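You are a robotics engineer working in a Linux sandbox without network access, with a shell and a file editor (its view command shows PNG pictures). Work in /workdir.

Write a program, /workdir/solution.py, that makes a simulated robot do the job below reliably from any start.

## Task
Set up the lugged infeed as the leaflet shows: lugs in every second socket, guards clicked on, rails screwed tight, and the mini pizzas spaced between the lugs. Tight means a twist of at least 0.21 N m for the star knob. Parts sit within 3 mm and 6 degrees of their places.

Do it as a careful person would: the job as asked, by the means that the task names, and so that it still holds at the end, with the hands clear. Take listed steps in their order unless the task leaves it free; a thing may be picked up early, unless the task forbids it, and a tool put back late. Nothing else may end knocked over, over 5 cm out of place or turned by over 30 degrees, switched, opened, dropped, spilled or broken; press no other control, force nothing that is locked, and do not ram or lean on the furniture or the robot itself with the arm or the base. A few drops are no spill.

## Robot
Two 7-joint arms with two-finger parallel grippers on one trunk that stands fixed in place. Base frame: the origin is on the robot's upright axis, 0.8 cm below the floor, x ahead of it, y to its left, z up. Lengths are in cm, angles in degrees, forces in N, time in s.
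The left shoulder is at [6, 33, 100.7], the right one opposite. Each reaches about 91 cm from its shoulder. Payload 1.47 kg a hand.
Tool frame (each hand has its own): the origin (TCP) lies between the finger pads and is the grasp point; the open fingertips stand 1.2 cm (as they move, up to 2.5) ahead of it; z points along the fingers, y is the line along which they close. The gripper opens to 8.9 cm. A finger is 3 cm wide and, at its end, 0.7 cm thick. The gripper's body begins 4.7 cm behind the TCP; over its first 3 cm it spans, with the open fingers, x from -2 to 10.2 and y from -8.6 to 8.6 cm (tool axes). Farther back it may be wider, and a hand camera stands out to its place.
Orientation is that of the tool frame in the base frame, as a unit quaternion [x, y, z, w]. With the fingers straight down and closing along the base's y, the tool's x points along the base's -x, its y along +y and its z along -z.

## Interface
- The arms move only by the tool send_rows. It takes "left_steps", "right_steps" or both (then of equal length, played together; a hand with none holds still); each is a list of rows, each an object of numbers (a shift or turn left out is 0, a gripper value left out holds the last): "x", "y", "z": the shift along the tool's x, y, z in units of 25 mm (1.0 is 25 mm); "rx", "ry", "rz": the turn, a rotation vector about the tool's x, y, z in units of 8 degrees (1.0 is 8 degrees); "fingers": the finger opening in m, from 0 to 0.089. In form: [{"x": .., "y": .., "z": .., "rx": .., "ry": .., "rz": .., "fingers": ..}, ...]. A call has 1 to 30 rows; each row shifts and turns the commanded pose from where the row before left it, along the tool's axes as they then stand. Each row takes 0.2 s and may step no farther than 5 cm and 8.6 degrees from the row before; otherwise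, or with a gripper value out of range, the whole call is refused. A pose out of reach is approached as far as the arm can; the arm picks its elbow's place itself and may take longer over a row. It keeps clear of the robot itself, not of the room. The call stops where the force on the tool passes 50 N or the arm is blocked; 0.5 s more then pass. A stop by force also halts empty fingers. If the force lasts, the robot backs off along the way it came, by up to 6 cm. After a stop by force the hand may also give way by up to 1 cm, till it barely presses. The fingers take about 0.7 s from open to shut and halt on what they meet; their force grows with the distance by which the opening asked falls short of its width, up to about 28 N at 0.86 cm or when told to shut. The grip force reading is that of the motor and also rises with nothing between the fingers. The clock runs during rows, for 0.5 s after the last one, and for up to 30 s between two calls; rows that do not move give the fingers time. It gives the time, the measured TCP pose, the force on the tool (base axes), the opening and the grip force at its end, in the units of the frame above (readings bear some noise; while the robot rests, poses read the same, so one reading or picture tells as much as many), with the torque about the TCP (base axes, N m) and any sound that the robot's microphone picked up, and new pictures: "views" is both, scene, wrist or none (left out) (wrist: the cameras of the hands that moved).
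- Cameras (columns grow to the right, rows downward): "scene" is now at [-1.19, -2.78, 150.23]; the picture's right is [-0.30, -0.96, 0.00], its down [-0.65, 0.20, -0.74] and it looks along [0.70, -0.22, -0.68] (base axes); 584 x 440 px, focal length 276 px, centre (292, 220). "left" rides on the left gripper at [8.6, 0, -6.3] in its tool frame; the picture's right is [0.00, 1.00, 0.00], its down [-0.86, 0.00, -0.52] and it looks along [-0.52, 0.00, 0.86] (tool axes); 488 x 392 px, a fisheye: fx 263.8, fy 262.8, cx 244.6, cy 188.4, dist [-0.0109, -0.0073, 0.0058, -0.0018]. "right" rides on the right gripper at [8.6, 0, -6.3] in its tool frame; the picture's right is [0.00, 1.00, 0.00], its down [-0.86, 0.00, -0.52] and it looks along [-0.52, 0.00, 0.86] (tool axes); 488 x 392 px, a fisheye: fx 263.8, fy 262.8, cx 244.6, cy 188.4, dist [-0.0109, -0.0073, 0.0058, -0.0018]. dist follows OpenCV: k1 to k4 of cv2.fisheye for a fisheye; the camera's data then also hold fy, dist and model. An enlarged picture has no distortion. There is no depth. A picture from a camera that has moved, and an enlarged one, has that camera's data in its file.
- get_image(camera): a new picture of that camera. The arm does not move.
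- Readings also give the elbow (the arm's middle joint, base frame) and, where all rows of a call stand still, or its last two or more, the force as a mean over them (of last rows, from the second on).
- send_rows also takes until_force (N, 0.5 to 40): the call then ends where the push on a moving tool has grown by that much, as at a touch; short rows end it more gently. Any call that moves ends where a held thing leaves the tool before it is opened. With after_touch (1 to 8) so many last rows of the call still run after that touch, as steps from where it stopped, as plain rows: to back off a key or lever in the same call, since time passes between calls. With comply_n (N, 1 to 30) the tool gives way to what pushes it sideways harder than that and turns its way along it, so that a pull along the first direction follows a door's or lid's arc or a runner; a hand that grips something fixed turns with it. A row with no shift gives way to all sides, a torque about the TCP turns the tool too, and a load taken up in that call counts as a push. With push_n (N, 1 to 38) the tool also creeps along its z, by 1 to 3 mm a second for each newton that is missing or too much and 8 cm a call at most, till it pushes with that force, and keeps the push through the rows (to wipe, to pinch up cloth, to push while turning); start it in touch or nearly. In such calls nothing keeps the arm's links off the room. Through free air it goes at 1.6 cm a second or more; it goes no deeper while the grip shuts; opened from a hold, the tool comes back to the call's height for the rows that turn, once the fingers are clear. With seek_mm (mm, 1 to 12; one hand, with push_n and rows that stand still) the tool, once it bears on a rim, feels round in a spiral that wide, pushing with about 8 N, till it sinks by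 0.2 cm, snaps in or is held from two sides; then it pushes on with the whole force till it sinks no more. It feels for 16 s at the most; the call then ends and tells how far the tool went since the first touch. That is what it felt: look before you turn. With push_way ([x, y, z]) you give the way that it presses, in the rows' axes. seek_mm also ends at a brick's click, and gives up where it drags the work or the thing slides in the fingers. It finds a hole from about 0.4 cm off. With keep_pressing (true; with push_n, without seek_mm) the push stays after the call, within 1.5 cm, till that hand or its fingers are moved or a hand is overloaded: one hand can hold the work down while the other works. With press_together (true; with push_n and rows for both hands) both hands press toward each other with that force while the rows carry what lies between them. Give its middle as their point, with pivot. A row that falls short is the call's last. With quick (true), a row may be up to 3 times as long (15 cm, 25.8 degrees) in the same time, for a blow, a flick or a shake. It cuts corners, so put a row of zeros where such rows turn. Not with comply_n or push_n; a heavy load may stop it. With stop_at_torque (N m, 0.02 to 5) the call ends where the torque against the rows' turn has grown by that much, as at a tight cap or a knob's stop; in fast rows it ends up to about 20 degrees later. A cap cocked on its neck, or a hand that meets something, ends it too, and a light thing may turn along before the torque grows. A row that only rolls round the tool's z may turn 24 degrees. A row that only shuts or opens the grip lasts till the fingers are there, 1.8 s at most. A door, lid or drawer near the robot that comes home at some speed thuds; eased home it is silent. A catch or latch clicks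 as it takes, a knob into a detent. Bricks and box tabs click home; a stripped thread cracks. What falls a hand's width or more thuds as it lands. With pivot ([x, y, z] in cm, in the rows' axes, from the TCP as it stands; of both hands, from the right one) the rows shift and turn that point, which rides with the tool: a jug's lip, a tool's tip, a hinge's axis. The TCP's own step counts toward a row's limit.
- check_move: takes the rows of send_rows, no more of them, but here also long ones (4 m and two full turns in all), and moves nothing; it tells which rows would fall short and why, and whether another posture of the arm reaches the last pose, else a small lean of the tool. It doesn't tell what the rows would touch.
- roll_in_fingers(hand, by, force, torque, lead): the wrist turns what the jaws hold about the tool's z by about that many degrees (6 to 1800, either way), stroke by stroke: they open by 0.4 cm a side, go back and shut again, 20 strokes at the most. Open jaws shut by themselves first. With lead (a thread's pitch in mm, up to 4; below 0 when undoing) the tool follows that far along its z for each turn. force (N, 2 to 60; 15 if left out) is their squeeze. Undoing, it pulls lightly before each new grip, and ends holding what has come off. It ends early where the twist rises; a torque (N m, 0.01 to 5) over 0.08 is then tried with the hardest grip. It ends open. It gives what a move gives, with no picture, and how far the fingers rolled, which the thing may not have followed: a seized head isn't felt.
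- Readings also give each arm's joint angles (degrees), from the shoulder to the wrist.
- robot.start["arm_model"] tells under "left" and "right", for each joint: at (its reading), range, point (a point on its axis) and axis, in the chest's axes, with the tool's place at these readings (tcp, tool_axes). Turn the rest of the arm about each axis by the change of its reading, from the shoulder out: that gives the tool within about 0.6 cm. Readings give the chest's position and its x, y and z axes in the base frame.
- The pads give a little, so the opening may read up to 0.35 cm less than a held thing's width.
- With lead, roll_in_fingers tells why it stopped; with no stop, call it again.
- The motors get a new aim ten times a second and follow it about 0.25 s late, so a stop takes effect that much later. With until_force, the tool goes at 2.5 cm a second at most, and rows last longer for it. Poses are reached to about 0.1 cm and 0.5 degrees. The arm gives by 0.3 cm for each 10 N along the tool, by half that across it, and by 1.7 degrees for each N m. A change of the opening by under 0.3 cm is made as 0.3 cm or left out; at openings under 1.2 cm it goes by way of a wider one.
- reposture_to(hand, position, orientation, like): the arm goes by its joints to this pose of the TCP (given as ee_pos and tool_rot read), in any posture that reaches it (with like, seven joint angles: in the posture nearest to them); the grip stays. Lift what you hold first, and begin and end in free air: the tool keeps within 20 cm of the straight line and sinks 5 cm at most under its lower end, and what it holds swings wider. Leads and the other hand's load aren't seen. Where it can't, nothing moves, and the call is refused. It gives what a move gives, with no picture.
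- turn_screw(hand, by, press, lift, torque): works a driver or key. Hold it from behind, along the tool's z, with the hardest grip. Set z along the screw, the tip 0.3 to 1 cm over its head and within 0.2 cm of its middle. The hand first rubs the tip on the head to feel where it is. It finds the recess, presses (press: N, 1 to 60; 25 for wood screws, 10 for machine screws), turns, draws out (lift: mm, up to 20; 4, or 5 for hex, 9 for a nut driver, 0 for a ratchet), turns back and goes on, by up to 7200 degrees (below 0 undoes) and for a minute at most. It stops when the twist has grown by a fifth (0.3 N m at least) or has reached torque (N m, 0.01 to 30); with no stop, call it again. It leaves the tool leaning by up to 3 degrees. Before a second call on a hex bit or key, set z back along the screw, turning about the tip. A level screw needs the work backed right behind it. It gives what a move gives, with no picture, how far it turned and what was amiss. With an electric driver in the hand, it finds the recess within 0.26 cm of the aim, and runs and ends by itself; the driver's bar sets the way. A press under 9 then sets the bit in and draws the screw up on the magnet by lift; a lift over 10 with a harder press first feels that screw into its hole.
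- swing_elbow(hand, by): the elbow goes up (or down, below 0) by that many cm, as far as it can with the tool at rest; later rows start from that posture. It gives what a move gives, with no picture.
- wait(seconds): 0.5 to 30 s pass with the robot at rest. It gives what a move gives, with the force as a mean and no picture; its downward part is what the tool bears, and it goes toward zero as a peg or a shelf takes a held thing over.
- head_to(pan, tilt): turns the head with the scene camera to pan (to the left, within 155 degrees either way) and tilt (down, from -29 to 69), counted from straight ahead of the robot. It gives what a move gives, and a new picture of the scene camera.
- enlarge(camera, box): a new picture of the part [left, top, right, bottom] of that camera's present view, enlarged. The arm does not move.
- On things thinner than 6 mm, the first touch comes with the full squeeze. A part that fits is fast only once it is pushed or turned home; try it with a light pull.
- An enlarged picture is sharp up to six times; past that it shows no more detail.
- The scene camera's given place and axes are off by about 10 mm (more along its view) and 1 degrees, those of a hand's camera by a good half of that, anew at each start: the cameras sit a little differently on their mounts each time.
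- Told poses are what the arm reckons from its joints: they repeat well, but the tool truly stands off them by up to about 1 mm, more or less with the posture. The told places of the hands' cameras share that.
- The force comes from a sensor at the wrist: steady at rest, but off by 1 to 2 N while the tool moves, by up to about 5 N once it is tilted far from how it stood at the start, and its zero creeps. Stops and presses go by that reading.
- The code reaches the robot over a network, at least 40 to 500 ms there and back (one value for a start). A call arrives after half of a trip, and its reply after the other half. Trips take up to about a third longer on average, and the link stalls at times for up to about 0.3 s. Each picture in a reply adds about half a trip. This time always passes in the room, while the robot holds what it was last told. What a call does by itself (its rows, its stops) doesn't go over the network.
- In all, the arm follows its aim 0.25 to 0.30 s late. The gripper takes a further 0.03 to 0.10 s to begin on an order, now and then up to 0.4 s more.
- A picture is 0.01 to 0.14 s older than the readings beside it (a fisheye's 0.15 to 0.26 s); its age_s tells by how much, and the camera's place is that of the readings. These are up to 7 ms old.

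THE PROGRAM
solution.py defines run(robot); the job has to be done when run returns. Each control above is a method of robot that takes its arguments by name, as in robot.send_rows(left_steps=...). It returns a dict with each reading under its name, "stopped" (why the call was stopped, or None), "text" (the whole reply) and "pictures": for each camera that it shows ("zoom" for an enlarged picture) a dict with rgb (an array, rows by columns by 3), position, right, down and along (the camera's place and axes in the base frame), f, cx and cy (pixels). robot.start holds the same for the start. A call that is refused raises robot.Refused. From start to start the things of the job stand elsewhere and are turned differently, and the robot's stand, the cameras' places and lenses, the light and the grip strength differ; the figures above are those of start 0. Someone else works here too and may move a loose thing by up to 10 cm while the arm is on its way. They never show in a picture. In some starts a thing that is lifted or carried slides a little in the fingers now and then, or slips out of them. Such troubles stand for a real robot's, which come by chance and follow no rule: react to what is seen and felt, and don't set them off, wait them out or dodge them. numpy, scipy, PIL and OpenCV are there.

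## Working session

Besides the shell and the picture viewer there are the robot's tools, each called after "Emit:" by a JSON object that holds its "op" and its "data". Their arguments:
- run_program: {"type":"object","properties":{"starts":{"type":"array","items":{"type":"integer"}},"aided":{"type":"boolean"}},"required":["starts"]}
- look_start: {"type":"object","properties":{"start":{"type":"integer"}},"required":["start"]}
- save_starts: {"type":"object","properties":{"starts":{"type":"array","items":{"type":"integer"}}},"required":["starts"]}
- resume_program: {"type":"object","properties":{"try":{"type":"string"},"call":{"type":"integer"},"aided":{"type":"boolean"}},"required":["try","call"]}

Start 0 reads:
time: 0.0
left_ee_pos: [39.09, 3.29, 107.79]
left_tool_rot: [0.0, 1.0, 0.0, 0.001]
left_wrist_force: [0.0, 0.0, 0.0]
left_torque: [0.0, 0.0, 0.0]
left_opening: 8.88
left_grip_force: 0.1
left_joint angles: [39.3, -6.7, 2.5, 106.1, 0.2, 80.6, -138.3]
left_elbow: [7.21, 31.7, 130.41]
right_ee_pos: [36.22, -28.85, 111.06]
right_tool_rot: [-0.002, 1.0, -0.001, 0.001]
right_wrist_force: [0.0, 0.0, 0.0]
right_torque: [0.0, 0.0, 0.0]
right_opening: 8.88
right_grip_force: 0.2
right_joint angles: [62.0, -43.3, -33.3, 121.7, -22.3, 95.9, -146.2]
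right_elbow: [0.6, -49.27, 125.01]
chest position: [0.01, -0.0, 100.7]
chest axes: [[1.0, -0.0003, 0.0], [0.0003, 1.0, 0.0], [0.0, 0.0, 1.0]]
head pan, tilt: [-17.2, 42.6]
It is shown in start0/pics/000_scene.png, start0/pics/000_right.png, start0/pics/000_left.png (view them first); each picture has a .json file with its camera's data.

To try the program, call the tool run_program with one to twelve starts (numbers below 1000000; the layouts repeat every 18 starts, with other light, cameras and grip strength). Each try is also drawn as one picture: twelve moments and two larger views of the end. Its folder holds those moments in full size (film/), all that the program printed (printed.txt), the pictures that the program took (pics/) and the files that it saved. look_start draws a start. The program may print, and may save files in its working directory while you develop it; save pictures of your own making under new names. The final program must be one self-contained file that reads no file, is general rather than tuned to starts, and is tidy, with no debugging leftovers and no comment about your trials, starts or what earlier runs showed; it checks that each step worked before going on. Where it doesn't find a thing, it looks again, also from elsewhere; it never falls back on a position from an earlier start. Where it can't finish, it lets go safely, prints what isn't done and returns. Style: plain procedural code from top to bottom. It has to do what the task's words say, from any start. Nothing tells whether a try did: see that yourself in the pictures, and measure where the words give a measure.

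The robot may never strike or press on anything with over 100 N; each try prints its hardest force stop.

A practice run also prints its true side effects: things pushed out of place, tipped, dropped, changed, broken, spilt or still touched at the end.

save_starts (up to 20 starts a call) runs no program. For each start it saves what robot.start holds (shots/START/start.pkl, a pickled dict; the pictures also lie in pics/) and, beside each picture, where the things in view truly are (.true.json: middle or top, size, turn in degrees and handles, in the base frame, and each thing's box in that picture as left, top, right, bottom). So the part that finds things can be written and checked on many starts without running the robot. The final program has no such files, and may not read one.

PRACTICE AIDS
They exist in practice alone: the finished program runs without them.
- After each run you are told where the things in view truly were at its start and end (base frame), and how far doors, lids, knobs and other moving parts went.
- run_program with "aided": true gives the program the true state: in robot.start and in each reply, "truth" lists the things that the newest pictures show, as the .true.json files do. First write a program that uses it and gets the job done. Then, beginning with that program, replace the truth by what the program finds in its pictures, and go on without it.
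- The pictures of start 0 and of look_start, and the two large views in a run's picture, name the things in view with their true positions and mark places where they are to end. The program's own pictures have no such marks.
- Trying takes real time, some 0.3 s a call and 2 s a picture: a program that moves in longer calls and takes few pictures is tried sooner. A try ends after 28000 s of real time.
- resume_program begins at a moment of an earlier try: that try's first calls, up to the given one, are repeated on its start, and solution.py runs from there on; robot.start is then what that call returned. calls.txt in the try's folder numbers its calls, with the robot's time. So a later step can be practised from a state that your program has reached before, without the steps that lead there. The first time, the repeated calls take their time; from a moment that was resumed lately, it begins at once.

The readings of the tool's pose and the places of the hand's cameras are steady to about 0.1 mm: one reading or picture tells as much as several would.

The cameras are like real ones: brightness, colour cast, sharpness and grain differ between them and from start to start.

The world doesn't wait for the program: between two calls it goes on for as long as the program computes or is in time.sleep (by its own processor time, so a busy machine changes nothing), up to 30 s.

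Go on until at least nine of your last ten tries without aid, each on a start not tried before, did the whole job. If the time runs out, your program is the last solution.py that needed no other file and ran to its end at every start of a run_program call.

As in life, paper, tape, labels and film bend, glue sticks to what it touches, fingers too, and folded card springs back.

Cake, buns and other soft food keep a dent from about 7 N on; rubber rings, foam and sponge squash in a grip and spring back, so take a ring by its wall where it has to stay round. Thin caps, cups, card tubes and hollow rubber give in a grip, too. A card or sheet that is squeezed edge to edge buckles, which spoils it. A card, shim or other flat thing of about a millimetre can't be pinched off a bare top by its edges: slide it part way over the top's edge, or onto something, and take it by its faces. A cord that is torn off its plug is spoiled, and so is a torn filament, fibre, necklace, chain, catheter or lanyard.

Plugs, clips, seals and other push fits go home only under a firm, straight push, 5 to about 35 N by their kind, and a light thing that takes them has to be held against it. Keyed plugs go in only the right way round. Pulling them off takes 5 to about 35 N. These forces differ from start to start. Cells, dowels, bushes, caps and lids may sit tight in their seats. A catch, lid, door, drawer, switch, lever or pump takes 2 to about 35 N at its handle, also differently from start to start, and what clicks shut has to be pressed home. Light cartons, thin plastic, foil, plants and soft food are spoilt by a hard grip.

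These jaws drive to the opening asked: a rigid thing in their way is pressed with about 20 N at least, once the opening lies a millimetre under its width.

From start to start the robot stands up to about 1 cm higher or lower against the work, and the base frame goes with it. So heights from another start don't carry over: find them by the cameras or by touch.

```bash
cd /workdir; ls -laR . | head -50; cat start0/pics/*.json; nproc; free -g
```

```text
.:
total 16
drwxr-xr-x  4 agent agent 4096 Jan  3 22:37 .
drwxr-xr-x 22 root  root  4096 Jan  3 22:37 ..
drwxr-xr-x  2 agent agent 4096 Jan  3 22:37 pics
drwxr-xr-x  3 agent agent 4096 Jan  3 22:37 start0

./pics:
total 8
drwxr-xr-x 2 agent agent 4096 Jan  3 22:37 .
drwxr-xr-x 4 agent agent 4096 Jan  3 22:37 ..

./start0:
total 12
drwxr-xr-x 3 agent agent 4096 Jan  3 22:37 .
drwxr-xr-x 4 agent agent 4096 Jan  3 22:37 ..
drwxr-xr-x 2 agent agent 4096 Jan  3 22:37 pics

./start0/pics:
total 1016
drwxr-xr-x 2 agent agent   4096 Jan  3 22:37 .
drwxr-xr-x 3 agent agent   4096 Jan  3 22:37 ..
-rw-r--r-- 1 agent agent    271 Jan  1  1970 000_left.json
-rw-r--r-- 1 agent agent 312372 Jan  1  1970 000_left.png
-rw-r--r-- 1 agent agent    268 Jan  1  1970 000_right.json
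-rw-r--r-- 1 agent agent 324157 Jan  1  1970 000_right.png
-rw-r--r-- 1 agent agent    192 Jan  1  1970 000_scene.json
-rw-r--r-- 1 agent agent 376132 Jan  1  1970 000_scene.png
{"position": [30.61, 3.44, 114.12], "right": [-0.0007, 1.0, -0.0002], "down": [0.8553, 0.0006, 0.5182], "along": [0.5182, 0.0002, -0.8553], "f": 263.8, "cx": 244.6, "cy": 188.4, "fy": 262.8, "dist": [-0.0109, -0.0073, 0.0058, -0.0018], "model": "fisheye", "age_s": 0.203}{"position": [27.5, -28.9, 117.46], "right": [-0.0033, 1.0, -0.0021], "down": [0.8547, 0.0039, 0.519], "along": [0.519, -0.0001, -0.8547], "f": 263.8, "cx": 244.6, "cy": 188.4, "fy": 262.8, "dist": [-0.0109, -0.0073, 0.0058, -0.0018], "model": "fisheye", "age_s": 0.2}{"position": [-1.19, -2.78, 150.23], "right": [-0.2955, -0.9553, 0.0], "down": [-0.6467, 0.2, -0.736], "along": [0.7031, -0.2175, -0.677], "f": 275.9, "cx": 292.0, "cy": 220.0, "age_s": 0.035}2
               total        used        free      shared  buff/cache   available
Mem:               3           0           3           0           0           3
Swap:              0           0           0
```

View /workdir/start0/pics/000_scene.png

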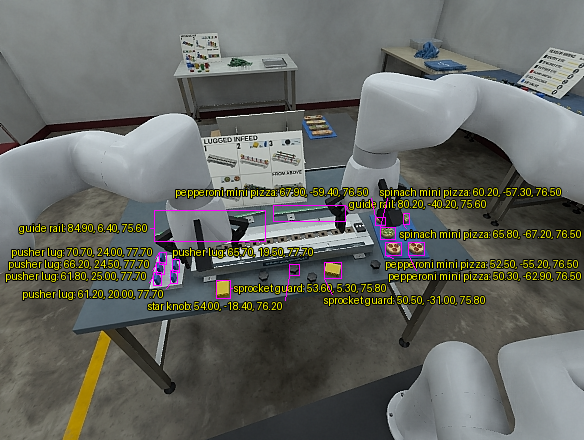

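View /workdir/start0/pics/000_right.png

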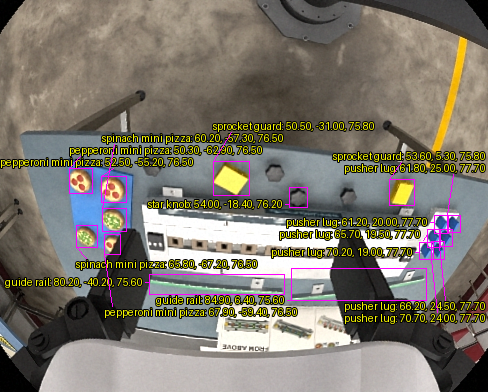

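View /workdir/start0/pics/000_left.png

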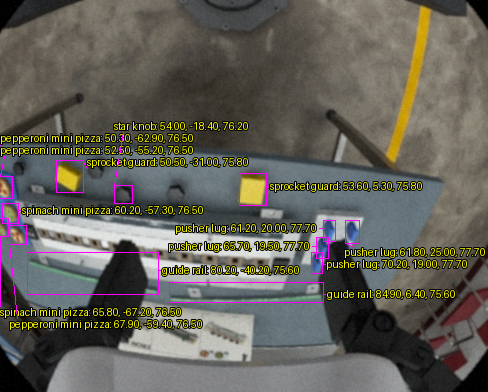

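Emit:
{"op": "save_starts", "data": {"starts": [0,1,2,3,4,5,6,7,8,9,10,11,12,13,14,15,16,17]}}

```text
shots/0: start.pkl, pics/000_scene.true.json, pics/000_right.true.json, pics/000_left.true.json
shots/1: start.pkl, pics/000_scene.true.json, pics/000_right.true.json, pics/000_left.true.json
shots/2: start.pkl, pics/000_scene.true.json, pics/000_right.true.json, pics/000_left.true.json
shots/3: start.pkl, pics/000_scene.true.json, pics/000_right.true.json, pics/000_left.true.json
shots/4: start.pkl, pics/000_scene.true.json, pics/000_right.true.json, pics/000_left.true.json
shots/5: start.pkl, pics/000_scene.true.json, pics/000_right.true.json, pics/000_left.true.json
shots/6: start.pkl, pics/000_scene.true.json, pics/000_right.true.json, pics/000_left.true.json
shots/7: start.pkl, pics/000_scene.true.json, pics/000_right.true.json, pics/000_left.true.json
shots/8: start.pkl, pics/000_scene.true.json, pics/000_right.true.json, pics/000_left.true.json
shots/9: start.pkl, pics/000_scene.true.json, pics/000_right.true.json, pics/000_left.true.json
shots/10: start.pkl, pics/000_scene.true.json, pics/000_right.true.json, pics/000_left.true.json
shots/11: start.pkl, pics/000_scene.true.json, pics/000_right.true.json, pics/000_left.true.json
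shots/12: start.pkl, pics/000_scene.true.json, pics/000_right.true.json, pics/000_left.true.json
shots/13: start.pkl, pics/000_scene.true.json, pics/000_right.true.json, pics/000_left.true.json
shots/14: start.pkl, pics/000_scene.true.json, pics/000_right.true.json, pics/000_left.true.json
shots/15: start.pkl, pics/000_scene.true.json, pics/000_right.true.json, pics/000_left.true.json
shots/16: start.pkl, pics/000_scene.true.json, pics/000_right.true.json, pics/000_left.true.json
shots/17: start.pkl, pics/000_scene.true.json, pics/000_right.true.json, pics/000_left.true.json
```

```bash
cd /workdir; ls -R shots/0; cat shots/0/pics/000_scene.true.json; echo; cat shots/0/pics/000_right.true.json; python3 -c "
import pickle
d=pickle.load(open('shots/0/start.pkl','rb'))
for k,v in d.items():
    if k!='pictures': print(k, repr(v))
for k,v in d['pictures'].items():
    print(k, {a:(b if a!='rgb' else b.shape) for a,b in v.items()})
"; python3 -V; pip list 2>/dev/null
```

```text
shots/0:
pics
start.pkl

shots/0/pics:
000_left.json
000_left.png
000_left.true.json
000_right.json
000_right.png
000_right.true.json
000_scene.json
000_scene.png
000_scene.true.json
{"time_s": 0.0, "things": [{"name": "pusher lug", "centre": [61.8, 25.0, 77.7], "size": [1.0, 2.8, 4.6], "yaw": -96.0, "tilt": 0, "foot_top_z": [75.4, 80.0], "box": [153, 272, 161, 285]}, {"name": "pusher lug", "centre": [61.2, 20.0, 77.7], "size": [1.0, 2.8, 4.6], "yaw": -96.0, "tilt": 0, "foot_top_z": [75.4, 80.0], "box": [170, 270, 177, 283]}, {"name": "pusher lug", "centre": [66.2, 24.5, 77.7], "size": [1.0, 2.8, 4.6], "yaw": -96.0, "tilt": 0, "foot_top_z": [75.4, 80.0], "box": [156, 262, 164, 274]}, {"name": "pusher lug", "centre": [65.7, 19.5, 77.7], "size": [1.0, 2.8, 4.6], "yaw": -96.0, "tilt": 0, "foot_top_z":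 [75.4, 80.0], "box": [172, 259, 179, 272]}, {"name": "pusher lug", "centre": [70.7, 24.0, 77.7], "size": [1.0, 2.8, 4.6], "yaw": -96.0, "tilt": 0, "foot_top_z": [75.4, 80.0], "box": [159, 252, 166, 264]}, {"name": "pusher lug", "centre": [70.2, 19.0, 77.7], "size": [1.0, 2.8, 4.6], "yaw": -96.0, "tilt": 0, "foot_top_z": [75.4, 80.0]}, {"name": "guide rail", "centre": [84.9, 6.4, 75.6], "size": [44.0, 5.0, 1.5], "yaw": -88.0, "tilt": 0, "foot_top_z": [74.8, 76.3], "box": [154, 210, 265, 241]}, {"name": "guide rail", "centre": [80.2, -40.2, 75.6], "size": [44.0, 5.0, 1.5], "yaw": -96.0, "tilt": 0, "foot_top_z": [74.8, 76.3], "box": [273, 205, 345, 221]}, {"name": "pepperoni mini pizza", "centre": [52.5, -55.2, 76.5], "size": [5.4, 5.4, 1.7], "yaw": -105.0, "tilt": 0, "foot_top_z": [75.6, 77.3], "box": [385, 242, 401, 255]}, {"name": "spinach mini pizza", "centre": [65.8, -67.2, 76.5], "size": [5.4, 5.4, 1.7], "yaw": -55.0, "tilt": 0, "foot_top_z": [75.6, 77.3], "box": [403, 213, 409, 224]}, {"name": "pepperoni mini pizza", "centre": [50.3, -62.9, 76.5], "size": [5.4, 5.4, 1.7], "yaw": -5.0, "tilt": 0, "foot_top_z": [75.6, 77.3], "box": [408, 242, 424, 255]}, {"name": "spinach mini pizza", "centre": [60.2, -57.3, 76.5], "size": [5.4, 5.4, 1.7], "yaw": 45.0, "tilt": 0, "foot_top_z": [75.6, 77.3], "box": [380, 227, 395, 239]}, {"name": "pepperoni mini pizza", "centre": [67.9, -59.4, 76.5], "size": [5.4, 5.4, 1.7], "yaw": 95.0, "tilt": 0, "foot_top_z": [75.6, 77.3], "box": [375, 217, 385, 225]}, {"name": "sprocket guard", "centre": [53.6, 5.3, 75.8], "size": [4.0, 5.0, 2.0], "yaw": -97.0, "tilt": 0, "foot_top_z": [74.8, 76.8], "box": [216, 280, 230, 298]}, {"name": "sprocket guard", "centre": [50.5, -31.0, 75.8], "size": [4.0, 5.0, 2.0], "yaw": -33.0, "tilt": 0, "foot_top_z":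 [74.8, 76.8], "box": [324, 262, 341, 278]}, {"name": "star knob", "centre": [54.0, -18.4, 76.2], "size": [3.1, 3.3, 2.7], "yaw": -90.0, "tilt": 0, "foot_top_z": [74.8, 77.5], "box": [289, 264, 299, 275]}]}
{"time_s": 0.0, "things": [{"name": "pusher lug", "centre": [61.8, 25.0, 77.7], "size": [1.0, 2.8, 4.6], "yaw": -96.0, "tilt": 0, "foot_top_z": [75.4, 80.0], "box": [447, 215, 460, 232]}, {"name": "pusher lug", "centre": [61.2, 20.0, 77.7], "size": [1.0, 2.8, 4.6], "yaw": -96.0, "tilt": 0, "foot_top_z": [75.4, 80.0], "box": [434, 215, 448, 233]}, {"name": "pusher lug", "centre": [66.2, 24.5, 77.7], "size": [1.0, 2.8, 4.6], "yaw": -96.0, "tilt": 0, "foot_top_z": [75.4, 80.0], "box": [439, 229, 452, 246]}, {"name": "pusher lug", "centre": [65.7, 19.5, 77.7], "size": [1.0, 2.8, 4.6], "yaw": -96.0, "tilt": 0, "foot_top_z": [75.4, 80.0], "box": [427, 229, 440, 247]}, {"name": "pusher lug", "centre": [70.7, 24.0, 77.7], "size": [1.0, 2.8, 4.6], "yaw": -96.0, "tilt": 0, "foot_top_z": [75.4, 80.0], "box": [431, 241, 444, 259]}, {"name": "pusher lug", "centre": [70.2, 19.0, 77.7], "size": [1.0, 2.8, 4.6], "yaw": -96.0, "tilt": 0, "foot_top_z": [75.4, 80.0], "box": [419, 242, 433, 259]}, {"name": "guide rail", "centre": [84.9, 6.4, 75.6], "size": [44.0, 5.0, 1.5], "yaw": -88.0, "tilt": 0, "foot_top_z": [74.8, 76.3], "box": [291, 268, 426, 300]}, {"name": "guide rail", "centre": [80.2, -40.2, 75.6], "size": [44.0, 5.0, 1.5], "yaw": -96.0, "tilt": 0, "foot_top_z": [74.8, 76.3], "box": [149, 274, 284, 294]}, {"name": "pepperoni mini pizza", "centre": [52.5, -55.2, 76.5], "size": [5.4, 5.4, 1.7], "yaw": -105.0, "tilt": 0, "foot_top_z": [75.6, 77.3], "box": [101, 176, 126, 202]}, {"name": "spinach mini pizza", "centre": [65.8, -67.2, 76.5], "size": [5.4, 5.4, 1.7], "yaw": -55.0, "tilt":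 0, "foot_top_z": [75.6, 77.3], "box": [76, 225, 97, 247]}, {"name": "pepperoni mini pizza", "centre": [50.3, -62.9, 76.5], "size": [5.4, 5.4, 1.7], "yaw": -5.0, "tilt": 0, "foot_top_z": [75.6, 77.3], "box": [69, 168, 92, 193]}, {"name": "spinach mini pizza", "centre": [60.2, -57.3, 76.5], "size": [5.4, 5.4, 1.7], "yaw": 45.0, "tilt": 0, "foot_top_z": [75.6, 77.3], "box": [102, 208, 126, 231]}, {"name": "pepperoni mini pizza", "centre": [67.9, -59.4, 76.5], "size": [5.4, 5.4, 1.7], "yaw": 95.0, "tilt": 0, "foot_top_z": [75.6, 77.3], "box": [104, 234, 120, 254]}, {"name": "sprocket guard", "centre": [53.6, 5.3, 75.8], "size": [4.0, 5.0, 2.0], "yaw": -97.0, "tilt": 0, "foot_top_z": [74.8, 76.8], "box": [389, 179, 414, 205]}, {"name": "sprocket guard", "centre": [50.5, -31.0, 75.8], "size": [4.0, 5.0, 2.0], "yaw": -33.0, "tilt": 0, "foot_top_z": [74.8, 76.8], "box": [213, 161, 249, 195]}, {"name": "star knob", "centre": [54.0, -18.4, 76.2], "size": [3.1, 3.3, 2.7], "yaw": -90.0, "tilt": 0, "foot_top_z": [74.8, 77.5], "box": [289, 187, 307, 207]}]}stopped None
text 'time: 0.0\nleft_ee_pos: [39.09, 3.29, 107.79]\nleft_tool_rot: [0.0, 1.0, 0.0, 0.001]\nleft_wrist_force: [0.0, 0.0, 0.0]\nleft_torque: [0.0, 0.0, 0.0]\nleft_opening: 8.88\nleft_grip_force: 0.1\nleft_joint angles: [39.3, -6.7, 2.5, 106.1, 0.2, 80.6, -138.3]\nleft_elbow: [7.21, 31.7, 130.41]\nright_ee_pos: [36.22, -28.85, 111.06]\nright_tool_rot: [-0.002, 1.0, -0.001, 0.001]\nright_wrist_force: [0.0, 0.0, 0.0]\nright_torque: [0.0, 0.0, 0.0]\nright_opening: 8.88\nright_grip_force: 0.2\nright_joint angles: [62.0, -43.3, -33.3, 121.7, -22.3, 95.9, -146.2]\nright_elbow: [0.6, -49.27, 125.01]\nchest position: [0.01, -0.0, 100.7]\nchest axes: [[1.0, -0.0003, 0.0], [0.0003, 1.0, 0.0], [0.0, 0.0, 1.0]]\nhead pan, tilt: [-17.2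, 42.6]'
time 0.0
left_ee_pos [39.09, 3.29, 107.79]
left_tool_rot [0.0, 1.0, 0.0, 0.001]
left_wrist_force [0.0, 0.0, 0.0]
left_torque [0.0, 0.0, 0.0]
left_opening 8.88
left_grip_force 0.1
left_joint angles [39.3, -6.7, 2.5, 106.1, 0.2, 80.6, -138.3]
left_elbow [7.21, 31.7, 130.41]
right_ee_pos [36.22, -28.85, 111.06]
right_tool_rot [-0.002, 1.0, -0.001, 0.001]
right_wrist_force [0.0, 0.0, 0.0]
right_torque [0.0, 0.0, 0.0]
right_opening 8.88
right_grip_force 0.2
right_joint angles [62.0, -43.3, -33.3, 121.7, -22.3, 95.9, -146.2]
right_elbow [0.6, -49.27, 125.01]
chest position [0.01, -0.0, 100.7]
chest axes [[1.0, -0.0003, 0.0], [0.0003, 1.0, 0.0], [0.0, 0.0, 1.0]]
head pan, tilt [-17.2, 42.6]
arm_model {'left': {'at': [39.3, -6.72, 2.45, 106.11, 0.24, 80.58, -138.27], 'range': [[-175.0, 175.0], [-116.0, 118.0], [-175.0, 175.0], [-3.0, 181.0], [-175.0, 175.0], [-95.0, 178.0], [-175.0, 175.0]], 'point': [[6.0, 33.0, 0.0], [6.0, 33.0, 0.0], [3.35, 35.17, 29.1], [7.24, 31.7, 29.71], [33.39, 8.35, 31.77], [33.39, 8.35, 31.77], [39.07, 3.3, 22.07]], 'axis': [[0.0, 0.0, -1.0], [0.6334, 0.7738, 0.0], [0.0905, -0.0741, -0.9931], [0.6657, 0.7462, 0.005], [-0.7368, 0.6561, 0.1633], [0.6652, 0.7467, 0.0009], [-0.0009, -0.0004, 1.0]], 'slides': [False, False, False, False, False, False, False], 'tcp': [39.09, 3.31, 7.09], 'tool_axes': [[-1.0, -0.0005, -0.0009], [-0.0005, 1.0, 0.0004], [0.0009, 0.0004, -1.0]]}, 'right': {'at': [61.98, -43.25, -33.28, 121.74, -22.34, 95.92, -146.2], 'range': [[-175.0, 175.0], [-116.0, 118.0], [-175.0, 175.0], [-3.0, 181.0], [-175.0, 175.0], [-95.0, 178.0], [-175.0, 175.0]], 'point': [[6.0, -33.0, 0.0], [6.0, -33.0, 0.0], [-3.43, -50.72, 21.34], [0.61, -49.26, 24.35], [29.88, -33.05, 35.04], [29.88, -33.05, 35.04], [36.2, -28.82, 25.35]], 'axis': [[0.0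, 0.0, 1.0], [-0.8828, 0.4697, 0.0], [-0.3219, -0.6049, 0.7283], [-0.5503, 0.7455, 0.376], [0.8246, 0.5562, 0.104], [-0.559, 0.8292, -0.0022], [0.0019, -0.0014, -1.0]], 'slides': [False, False, False, False, False, False, False], 'tcp': [36.22, -28.84, 10.37], 'tool_axes': [[-1.0, -0.0033, -0.0019], [-0.0033, 1.0, -0.0014], [0.0019, -0.0014, -1.0]]}}
scene {'position': array([ -1.19,  -2.78, 150.23]), 'right': array([-0.2955, -0.9553,  0.    ]), 'down': array([-0.6467,  0.2   , -0.736 ]), 'along': array([ 0.7031, -0.2175, -0.677 ]), 'f': 275.9, 'cx': 292.0, 'cy': 220.0, 'age_s': 0.035, 'rgb': (440, 584, 3)}
right {'position': array([ 27.5 , -28.9 , 117.46]), 'right': array([-0.0033,  1.    , -0.0021]), 'down': array([0.8547, 0.0039, 0.519 ]), 'along': array([ 5.190e-01, -1.000e-04, -8.547e-01]), 'f': 263.8, 'cx': 244.6, 'cy': 188.4, 'fy': 262.8, 'dist': array([-0.0109, -0.0073,  0.0058, -0.0018]), 'model': 'fisheye', 'age_s': 0.2, 'rgb': (392, 488, 3)}
left {'position': array([ 30.61,   3.44, 114.12]), 'right': array([-7.e-04,  1.e+00, -2.e-04]), 'down': array([8.553e-01, 6.000e-04, 5.182e-01]), 'along': array([ 5.182e-01,  2.000e-04, -8.553e-01]), 'f': 263.8, 'cx': 244.6, 'cy': 188.4, 'fy': 262.8, 'dist': array([-0.0109, -0.0073,  0.0058, -0.0018]), 'model': 'fisheye', 'age_s': 0.203, 'rgb': (392, 488, 3)}
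Python 3.13.15
```

```bash
cd /workdir; cat > solution.py <<'EOF'
import numpy as np, pickle, json
def run(robot):
    print(json.dumps(robot.start.get('truth'))[:200])
    r = robot.send_rows(left_steps=[{"y":1.6}]*11, right_steps=[{"y":-1.2}]*11, views="both")
    print(r['text'])
    for k,v in r.items():
        if k not in('pictures','text'): print(k, v)
    r = robot.enlarge(camera="scene", box=[195,125,315,215])
    print(r['text'])
    r = robot.enlarge(camera="scene", box=[140,190,300,310])
    r = robot.enlarge(camera="scene", box=[280,180,440,300])
EOF
python3 -c "
import numpy, scipy, cv2, PIL; print(numpy.__version__, scipy.__version__, cv2.__version__, PIL.__version__)
try:
    import matplotlib; print('mpl')
except Exception as e: print(e)
"
```

```text
2.3.5 1.16.1 4.12.0 12.3.0
No module named 'matplotlib'
```

Emit:
{"op": "run_program", "data": {"starts": [0], "aided": true}}

```text
start 0: the program ran to its end; ended at 4 s after 4 calls; force stops 0; side effects: none; picture: runs/002_start0/film.png
truly, at the start (base frame, cm): pusher lug middle [61.8, 25.0, 77.7], turned -96.0 degrees; pusher lug middle [61.2, 20.0, 77.7], turned -96.0 degrees; pusher lug middle [66.2, 24.5, 77.7], turned -96.0 degrees; pusher lug middle [65.7, 19.5, 77.7], turned -96.0 degrees; pusher lug middle [70.7, 24.0, 77.7], turned -96.0 degrees; pusher lug middle [70.2, 19.0, 77.7], turned -96.0 degrees; guide rail middle [84.9, 6.4, 75.6], turned -88.0 degrees; guide rail middle [80.2, -40.2, 75.6], turned -96.0 degrees; pepperoni mini pizza middle [52.5, -55.2, 76.5], turned -105.0 degrees; spinach mini pizza middle [65.8, -67.2, 76.5], turned -55.0 degrees; pepperoni mini pizza middle [50.3, -62.9, 76.5], turned -5.0 degrees; spinach mini pizza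 middle [60.2, -57.3, 76.5], turned 45.0 degrees; pepperoni mini pizza middle [67.9, -59.4, 76.5], turned 95.0 degrees; sprocket guard middle [53.6, 5.3, 75.8], turned -97.0 degrees; sprocket guard middle [50.5, -31.0, 75.8], turned -33.0 degrees; star knob middle [54.0, -18.4, 76.2], turned -90.0 degrees
truly, at the end (base frame, cm): pusher lug middle [61.8, 25.0, 77.7], turned -96.0 degrees; pusher lug middle [61.2, 20.0, 77.7], turned -96.0 degrees; pusher lug middle [66.2, 24.5, 77.7], turned -96.0 degrees; pusher lug middle [65.7, 19.5, 77.7], turned -96.0 degrees; pusher lug middle [70.7, 24.0, 77.7], turned -96.0 degrees; pusher lug middle [70.2, 19.0, 77.7], turned -96.0 degrees; guide rail middle [84.9, 6.4, 75.6], turned -88.0 degrees; guide rail middle [80.2, -40.2, 75.6], turned -96.0 degrees; pepperoni mini pizza middle [52.5, -55.2, 76.5], turned -105.0 degrees; spinach mini pizza middle [65.8, -67.2, 76.5], turned -55.0 degrees; pepperoni mini pizza middle [50.3, -62.9, 76.5], turned -5.0 degrees; spinach mini pizza middle [60.2, -57.3, 76.5], turned 45.0 degrees; pepperoni mini pizza middle [67.9, -59.4, 76.5], turned 95.0 degrees; sprocket guard middle [53.6, 5.3, 75.8], turned -97.0 degrees; sprocket guard middle [50.5, -31.0, 75.8], turned -33.0 degrees; star knob middle [54.0, -18.4, 76.2], turned -90.0 degrees
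w [0.48, -58.39, 115.3]
left joints allow a turn about the tool's z of [40.0, -360.0]
right joints allow a turn about the tool's z of [360.0, -10.0]
chest position [0.01, -0.0, 100.7]
chest axes [[1.0, 0.0, 0.0], [0.0, 1.0, 0.0], [0.0, 0.0, 1.0]]
head pan, tilt [-17.2, 42.6]
truth [{'name': 'pusher lug', 'centre': [61.8, 25.0, 77.7], 'size': [1.0, 2.8, 4.6], 'yaw': -96.0, 'tilt': 0, 'foot_top_z': [75.4, 80.0]}, {'name': 'pusher lug', 'centre': [61.2, 20.0, 77.7], 'size': [1.0, 2.8, 4.6], 'yaw': -96.0, 'tilt': 0, 'foot_top_z': [75.4, 80.0]}, {'name': 'pusher lug', 'centre': [66.2, 24.5, 77.7], 'size': [1.0, 2.8, 4.6], 'yaw': -96.0, 'tilt': 0, 'foot_top_z': [75.4, 80.0]}, {'name': 'pusher lug', 'centre': [65.7, 19.5, 77.7], 'size': [1.0, 2.8, 4.6], 'yaw': -96.0, 'tilt': 0, 'foot_top_z': [75.4, 80.0]}, {'name': 'pusher lug', 'centre': [70.7, 24.0, 77.7], 'size': [1.0, 2.8, 4.6], 'yaw': -96.0, 'tilt': 0, 'foot_top_z': [75.4, 80.0]}, {'name': 'pusher lug', 'centre': [70.2, 19.0, 77.7], 'size': [1.0, 2.8, 4.6], 'yaw': -96.0, 'tilt': 0, 'foot_top_z': [75.4, 80.0]}, {'name': 'guide rail', 'centre': [84.9, 6.4, 75.6], 'size': [44.0, 5.0, 1.5], 'yaw': -88.0, 'tilt': 0, 'foot_top_z': [74.8, 76.3]}, {'name': 'guide rail', 'centre': [80.2, -40.2, 75.6], 'size': [44.0, 5.0, 1.5], 'yaw': -96.0, 'tilt': 0, 'foot_top_z': [74.8, 76.3]}, {'name': 'pepperoni mini pizza', 'centre': [52.5, -55.2, 76.5], 'size': [5.4, 5.4, 1.7], 'yaw': -105.0, 'tilt': 0, 'foot_top_z': [75.6, 77.3]}, {'name': 'spinach mini pizza', 'centre': [65.8, -67.2, 76.5], 'size': [5.4, 5.4, 1.7], 'yaw': -55.0, 'tilt': 0, 'foot_top_z': [75.6, 77.3]}, {'name': 'pepperoni mini pizza', 'centre': [50.3, -62.9, 76.5], 'size': [5.4, 5.4, 1.7], 'yaw': -5.0, 'tilt': 0, 'foot_top_z': [75.6, 77.3]}, {'name': 'spinach mini pizza', 'centre':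 [60.2, -57.3, 76.5], 'size': [5.4, 5.4, 1.7], 'yaw': 45.0, 'tilt': 0, 'foot_top_z': [75.6, 77.3]}, {'name': 'pepperoni mini pizza', 'centre': [67.9, -59.4, 76.5], 'size': [5.4, 5.4, 1.7], 'yaw': 95.0, 'tilt': 0, 'foot_top_z': [75.6, 77.3]}, {'name': 'sprocket guard', 'centre': [53.6, 5.3, 75.8], 'size': [4.0, 5.0, 2.0], 'yaw': -97.0, 'tilt': 0, 'foot_top_z': [74.8, 76.8]}, {'name': 'sprocket guard', 'centre': [50.5, -31.0, 75.8], 'size': [4.0, 5.0, 2.0], 'yaw': -33.0, 'tilt': 0, 'foot_top_z': [74.8, 76.8]}, {'name': 'star knob', 'centre': [54.0, -18.4, 76.2], 'size': [3.1, 3.3, 2.7], 'yaw': -90.0, 'tilt': 0, 'foot_top_z': [74.8, 77.5]}]
4.87 times; it has an f, cx and cy of its own
```

```bash
cd /workdir; ls -R runs/002_start0; cat runs/002_start0/calls.txt; head -c 2500 runs/002_start0/printed.txt
```

```text
runs/002_start0:
calls.txt
film
film.png
pics
printed.txt
solution.py

runs/002_start0/film:
00_0s.png
01_0s.png
02_0s.png
03_4s.png
04_4s.png
05_4s.png
06_4s.png
07_4s.png
08_4s.png
09_4s.png
10_4s.png
11_4s.png

runs/002_start0/pics:
000_left.json
000_left.png
000_right.json
000_right.png
000_scene.json
000_scene.png
001_left.json
001_left.png
001_right.json
001_right.png
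001_scene.json
001_scene.png
002_zoom.json
002_zoom.png
003_zoom.json
003_zoom.png
004_zoom.json
004_zoom.png
1 3.6 s send_rows
2 3.9 s enlarge
3 4.1 s enlarge
4 4.3 s enlarge
[{"name": "pusher lug", "centre": [61.8, 25.0, 77.7], "size": [1.0, 2.8, 4.6], "yaw": -96.0, "tilt": 0, "foot_top_z": [75.4, 80.0]}, {"name": "pusher lug", "centre": [61.2, 20.0, 77.7], "size": [1.0, 
time: 3.6
left_ee_pos: [39.11, 47.21, 107.83]
left_tool_rot: [0.0, 1.0, 0.0, 0.0]
left_wrist_force: [-0.2, -0.2, 0.2]
left_torque: [0.02, -0.04, 0.0]
left_opening: 8.88
left_grip_force: 0.1
left_joint angles: [44.2, -39.9, -47.0, 119.4, -28.0, 90.4, -175.4]
left_elbow: [-2.9, 46.9, 125.5]
right_ee_pos: [36.3, -61.88, 111.1]
right_tool_rot: [-0.001, 1.0, -0.001, 0.0]
right_wrist_force: [0.0, 0.0, 0.0]
right_torque: [-0.01, 0.0, 0.01]
right_opening: 8.88
right_grip_force: 0.1
right_joint angles: [68.6, -66.6, -52.4, 99.2, -56.6, 119.3, -175.3]
right_elbow: [0.48, -58.39, 115.3]
left joints allow a turn about the tool's z of: [40.0, -360.0]
right joints allow a turn about the tool's z of: [360.0, -10.0]
chest position: [0.01, -0.0, 100.7]
chest axes: [[1.0, 0.0, 0.0], [0.0, 1.0, 0.0], [0.0, 0.0, 1.0]]
head pan, tilt: [-17.2, 42.6]
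stopped None
time 3.6
left_ee_pos [39.11, 47.21, 107.83]
left_tool_rot [0.0, 1.0, 0.0, 0.0]
left_wrist_force [-0.2, -0.2, 0.2]
left_torque [0.02, -0.04, 0.0]
left_opening 8.88
left_grip_force 0.1
left_joint angles [44.2, -39.9, -47.0, 119.4, -28.0, 90.4, -175.4]
left_elbow [-2.9, 46.9, 125.5]
right_ee_pos [36.3, -61.88, 111.1]
right_tool_rot [-0.001, 1.0, -0.001, 0.0]
right_wrist_force [0.0, 0.0, 0.0]
right_torque [-0.01, 0.0, 0.01]
right_opening 8.88
right_grip_force 0.1
right_joint angles [68.6, -66.6, -52.4, 99.2, -56.6, 119.3, -175.3]
right_elbow [0.48, -58.39, 115.3]
left joints allow a turn about the tool's z of [40.0, -360.0]
right joints allow a turn about the tool's z of [360.0, -10.0]
chest position [0.01, -0.0, 100.7]
chest axes [[1.0, 0.0, 0.0], [0.0, 1.0, 0.0], [0.0, 0.0, 1.0]]
head pan, tilt [-17.2, 42.6]
truth [{'name': 'pusher lug', 'centre': [61.8, 25.0, 77.7], 'size': [1.0, 2.8, 4.6], 'yaw': -96.0, 'tilt': 0, 'foot_top_z': [75.4, 80.0]}, {'name': 'pusher lug', 'centre': [61.2, 20.0, 77.7], 'size': [1.0, 2.8, 4.6], 'yaw': -96.0, 'tilt': 0, 'foot_top_z': [75.4, 80.0]}, {'name': 'pusher lug', 'centre': [66.2, 24.5, 77.7], 'size': [1.0, 2.8, 4.6], 'yaw': -96.0, 'tilt': 0, 'foot_top_z': [75.4, 80.0]}, {'name': 'pusher lug', 'centre': [65.7, 19.5, 77.7], 'size': [1.0, 2.8, 4.6], 'yaw': -96.0, 'tilt': 0, 'foot_top_z': [75.4, 80.0]}, {'name': 'pusher lug', 'centre': [70.7, 24.0, 77.7], 'size': [1.0, 2.8, 4.6], 'yaw': -96.0, '
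```

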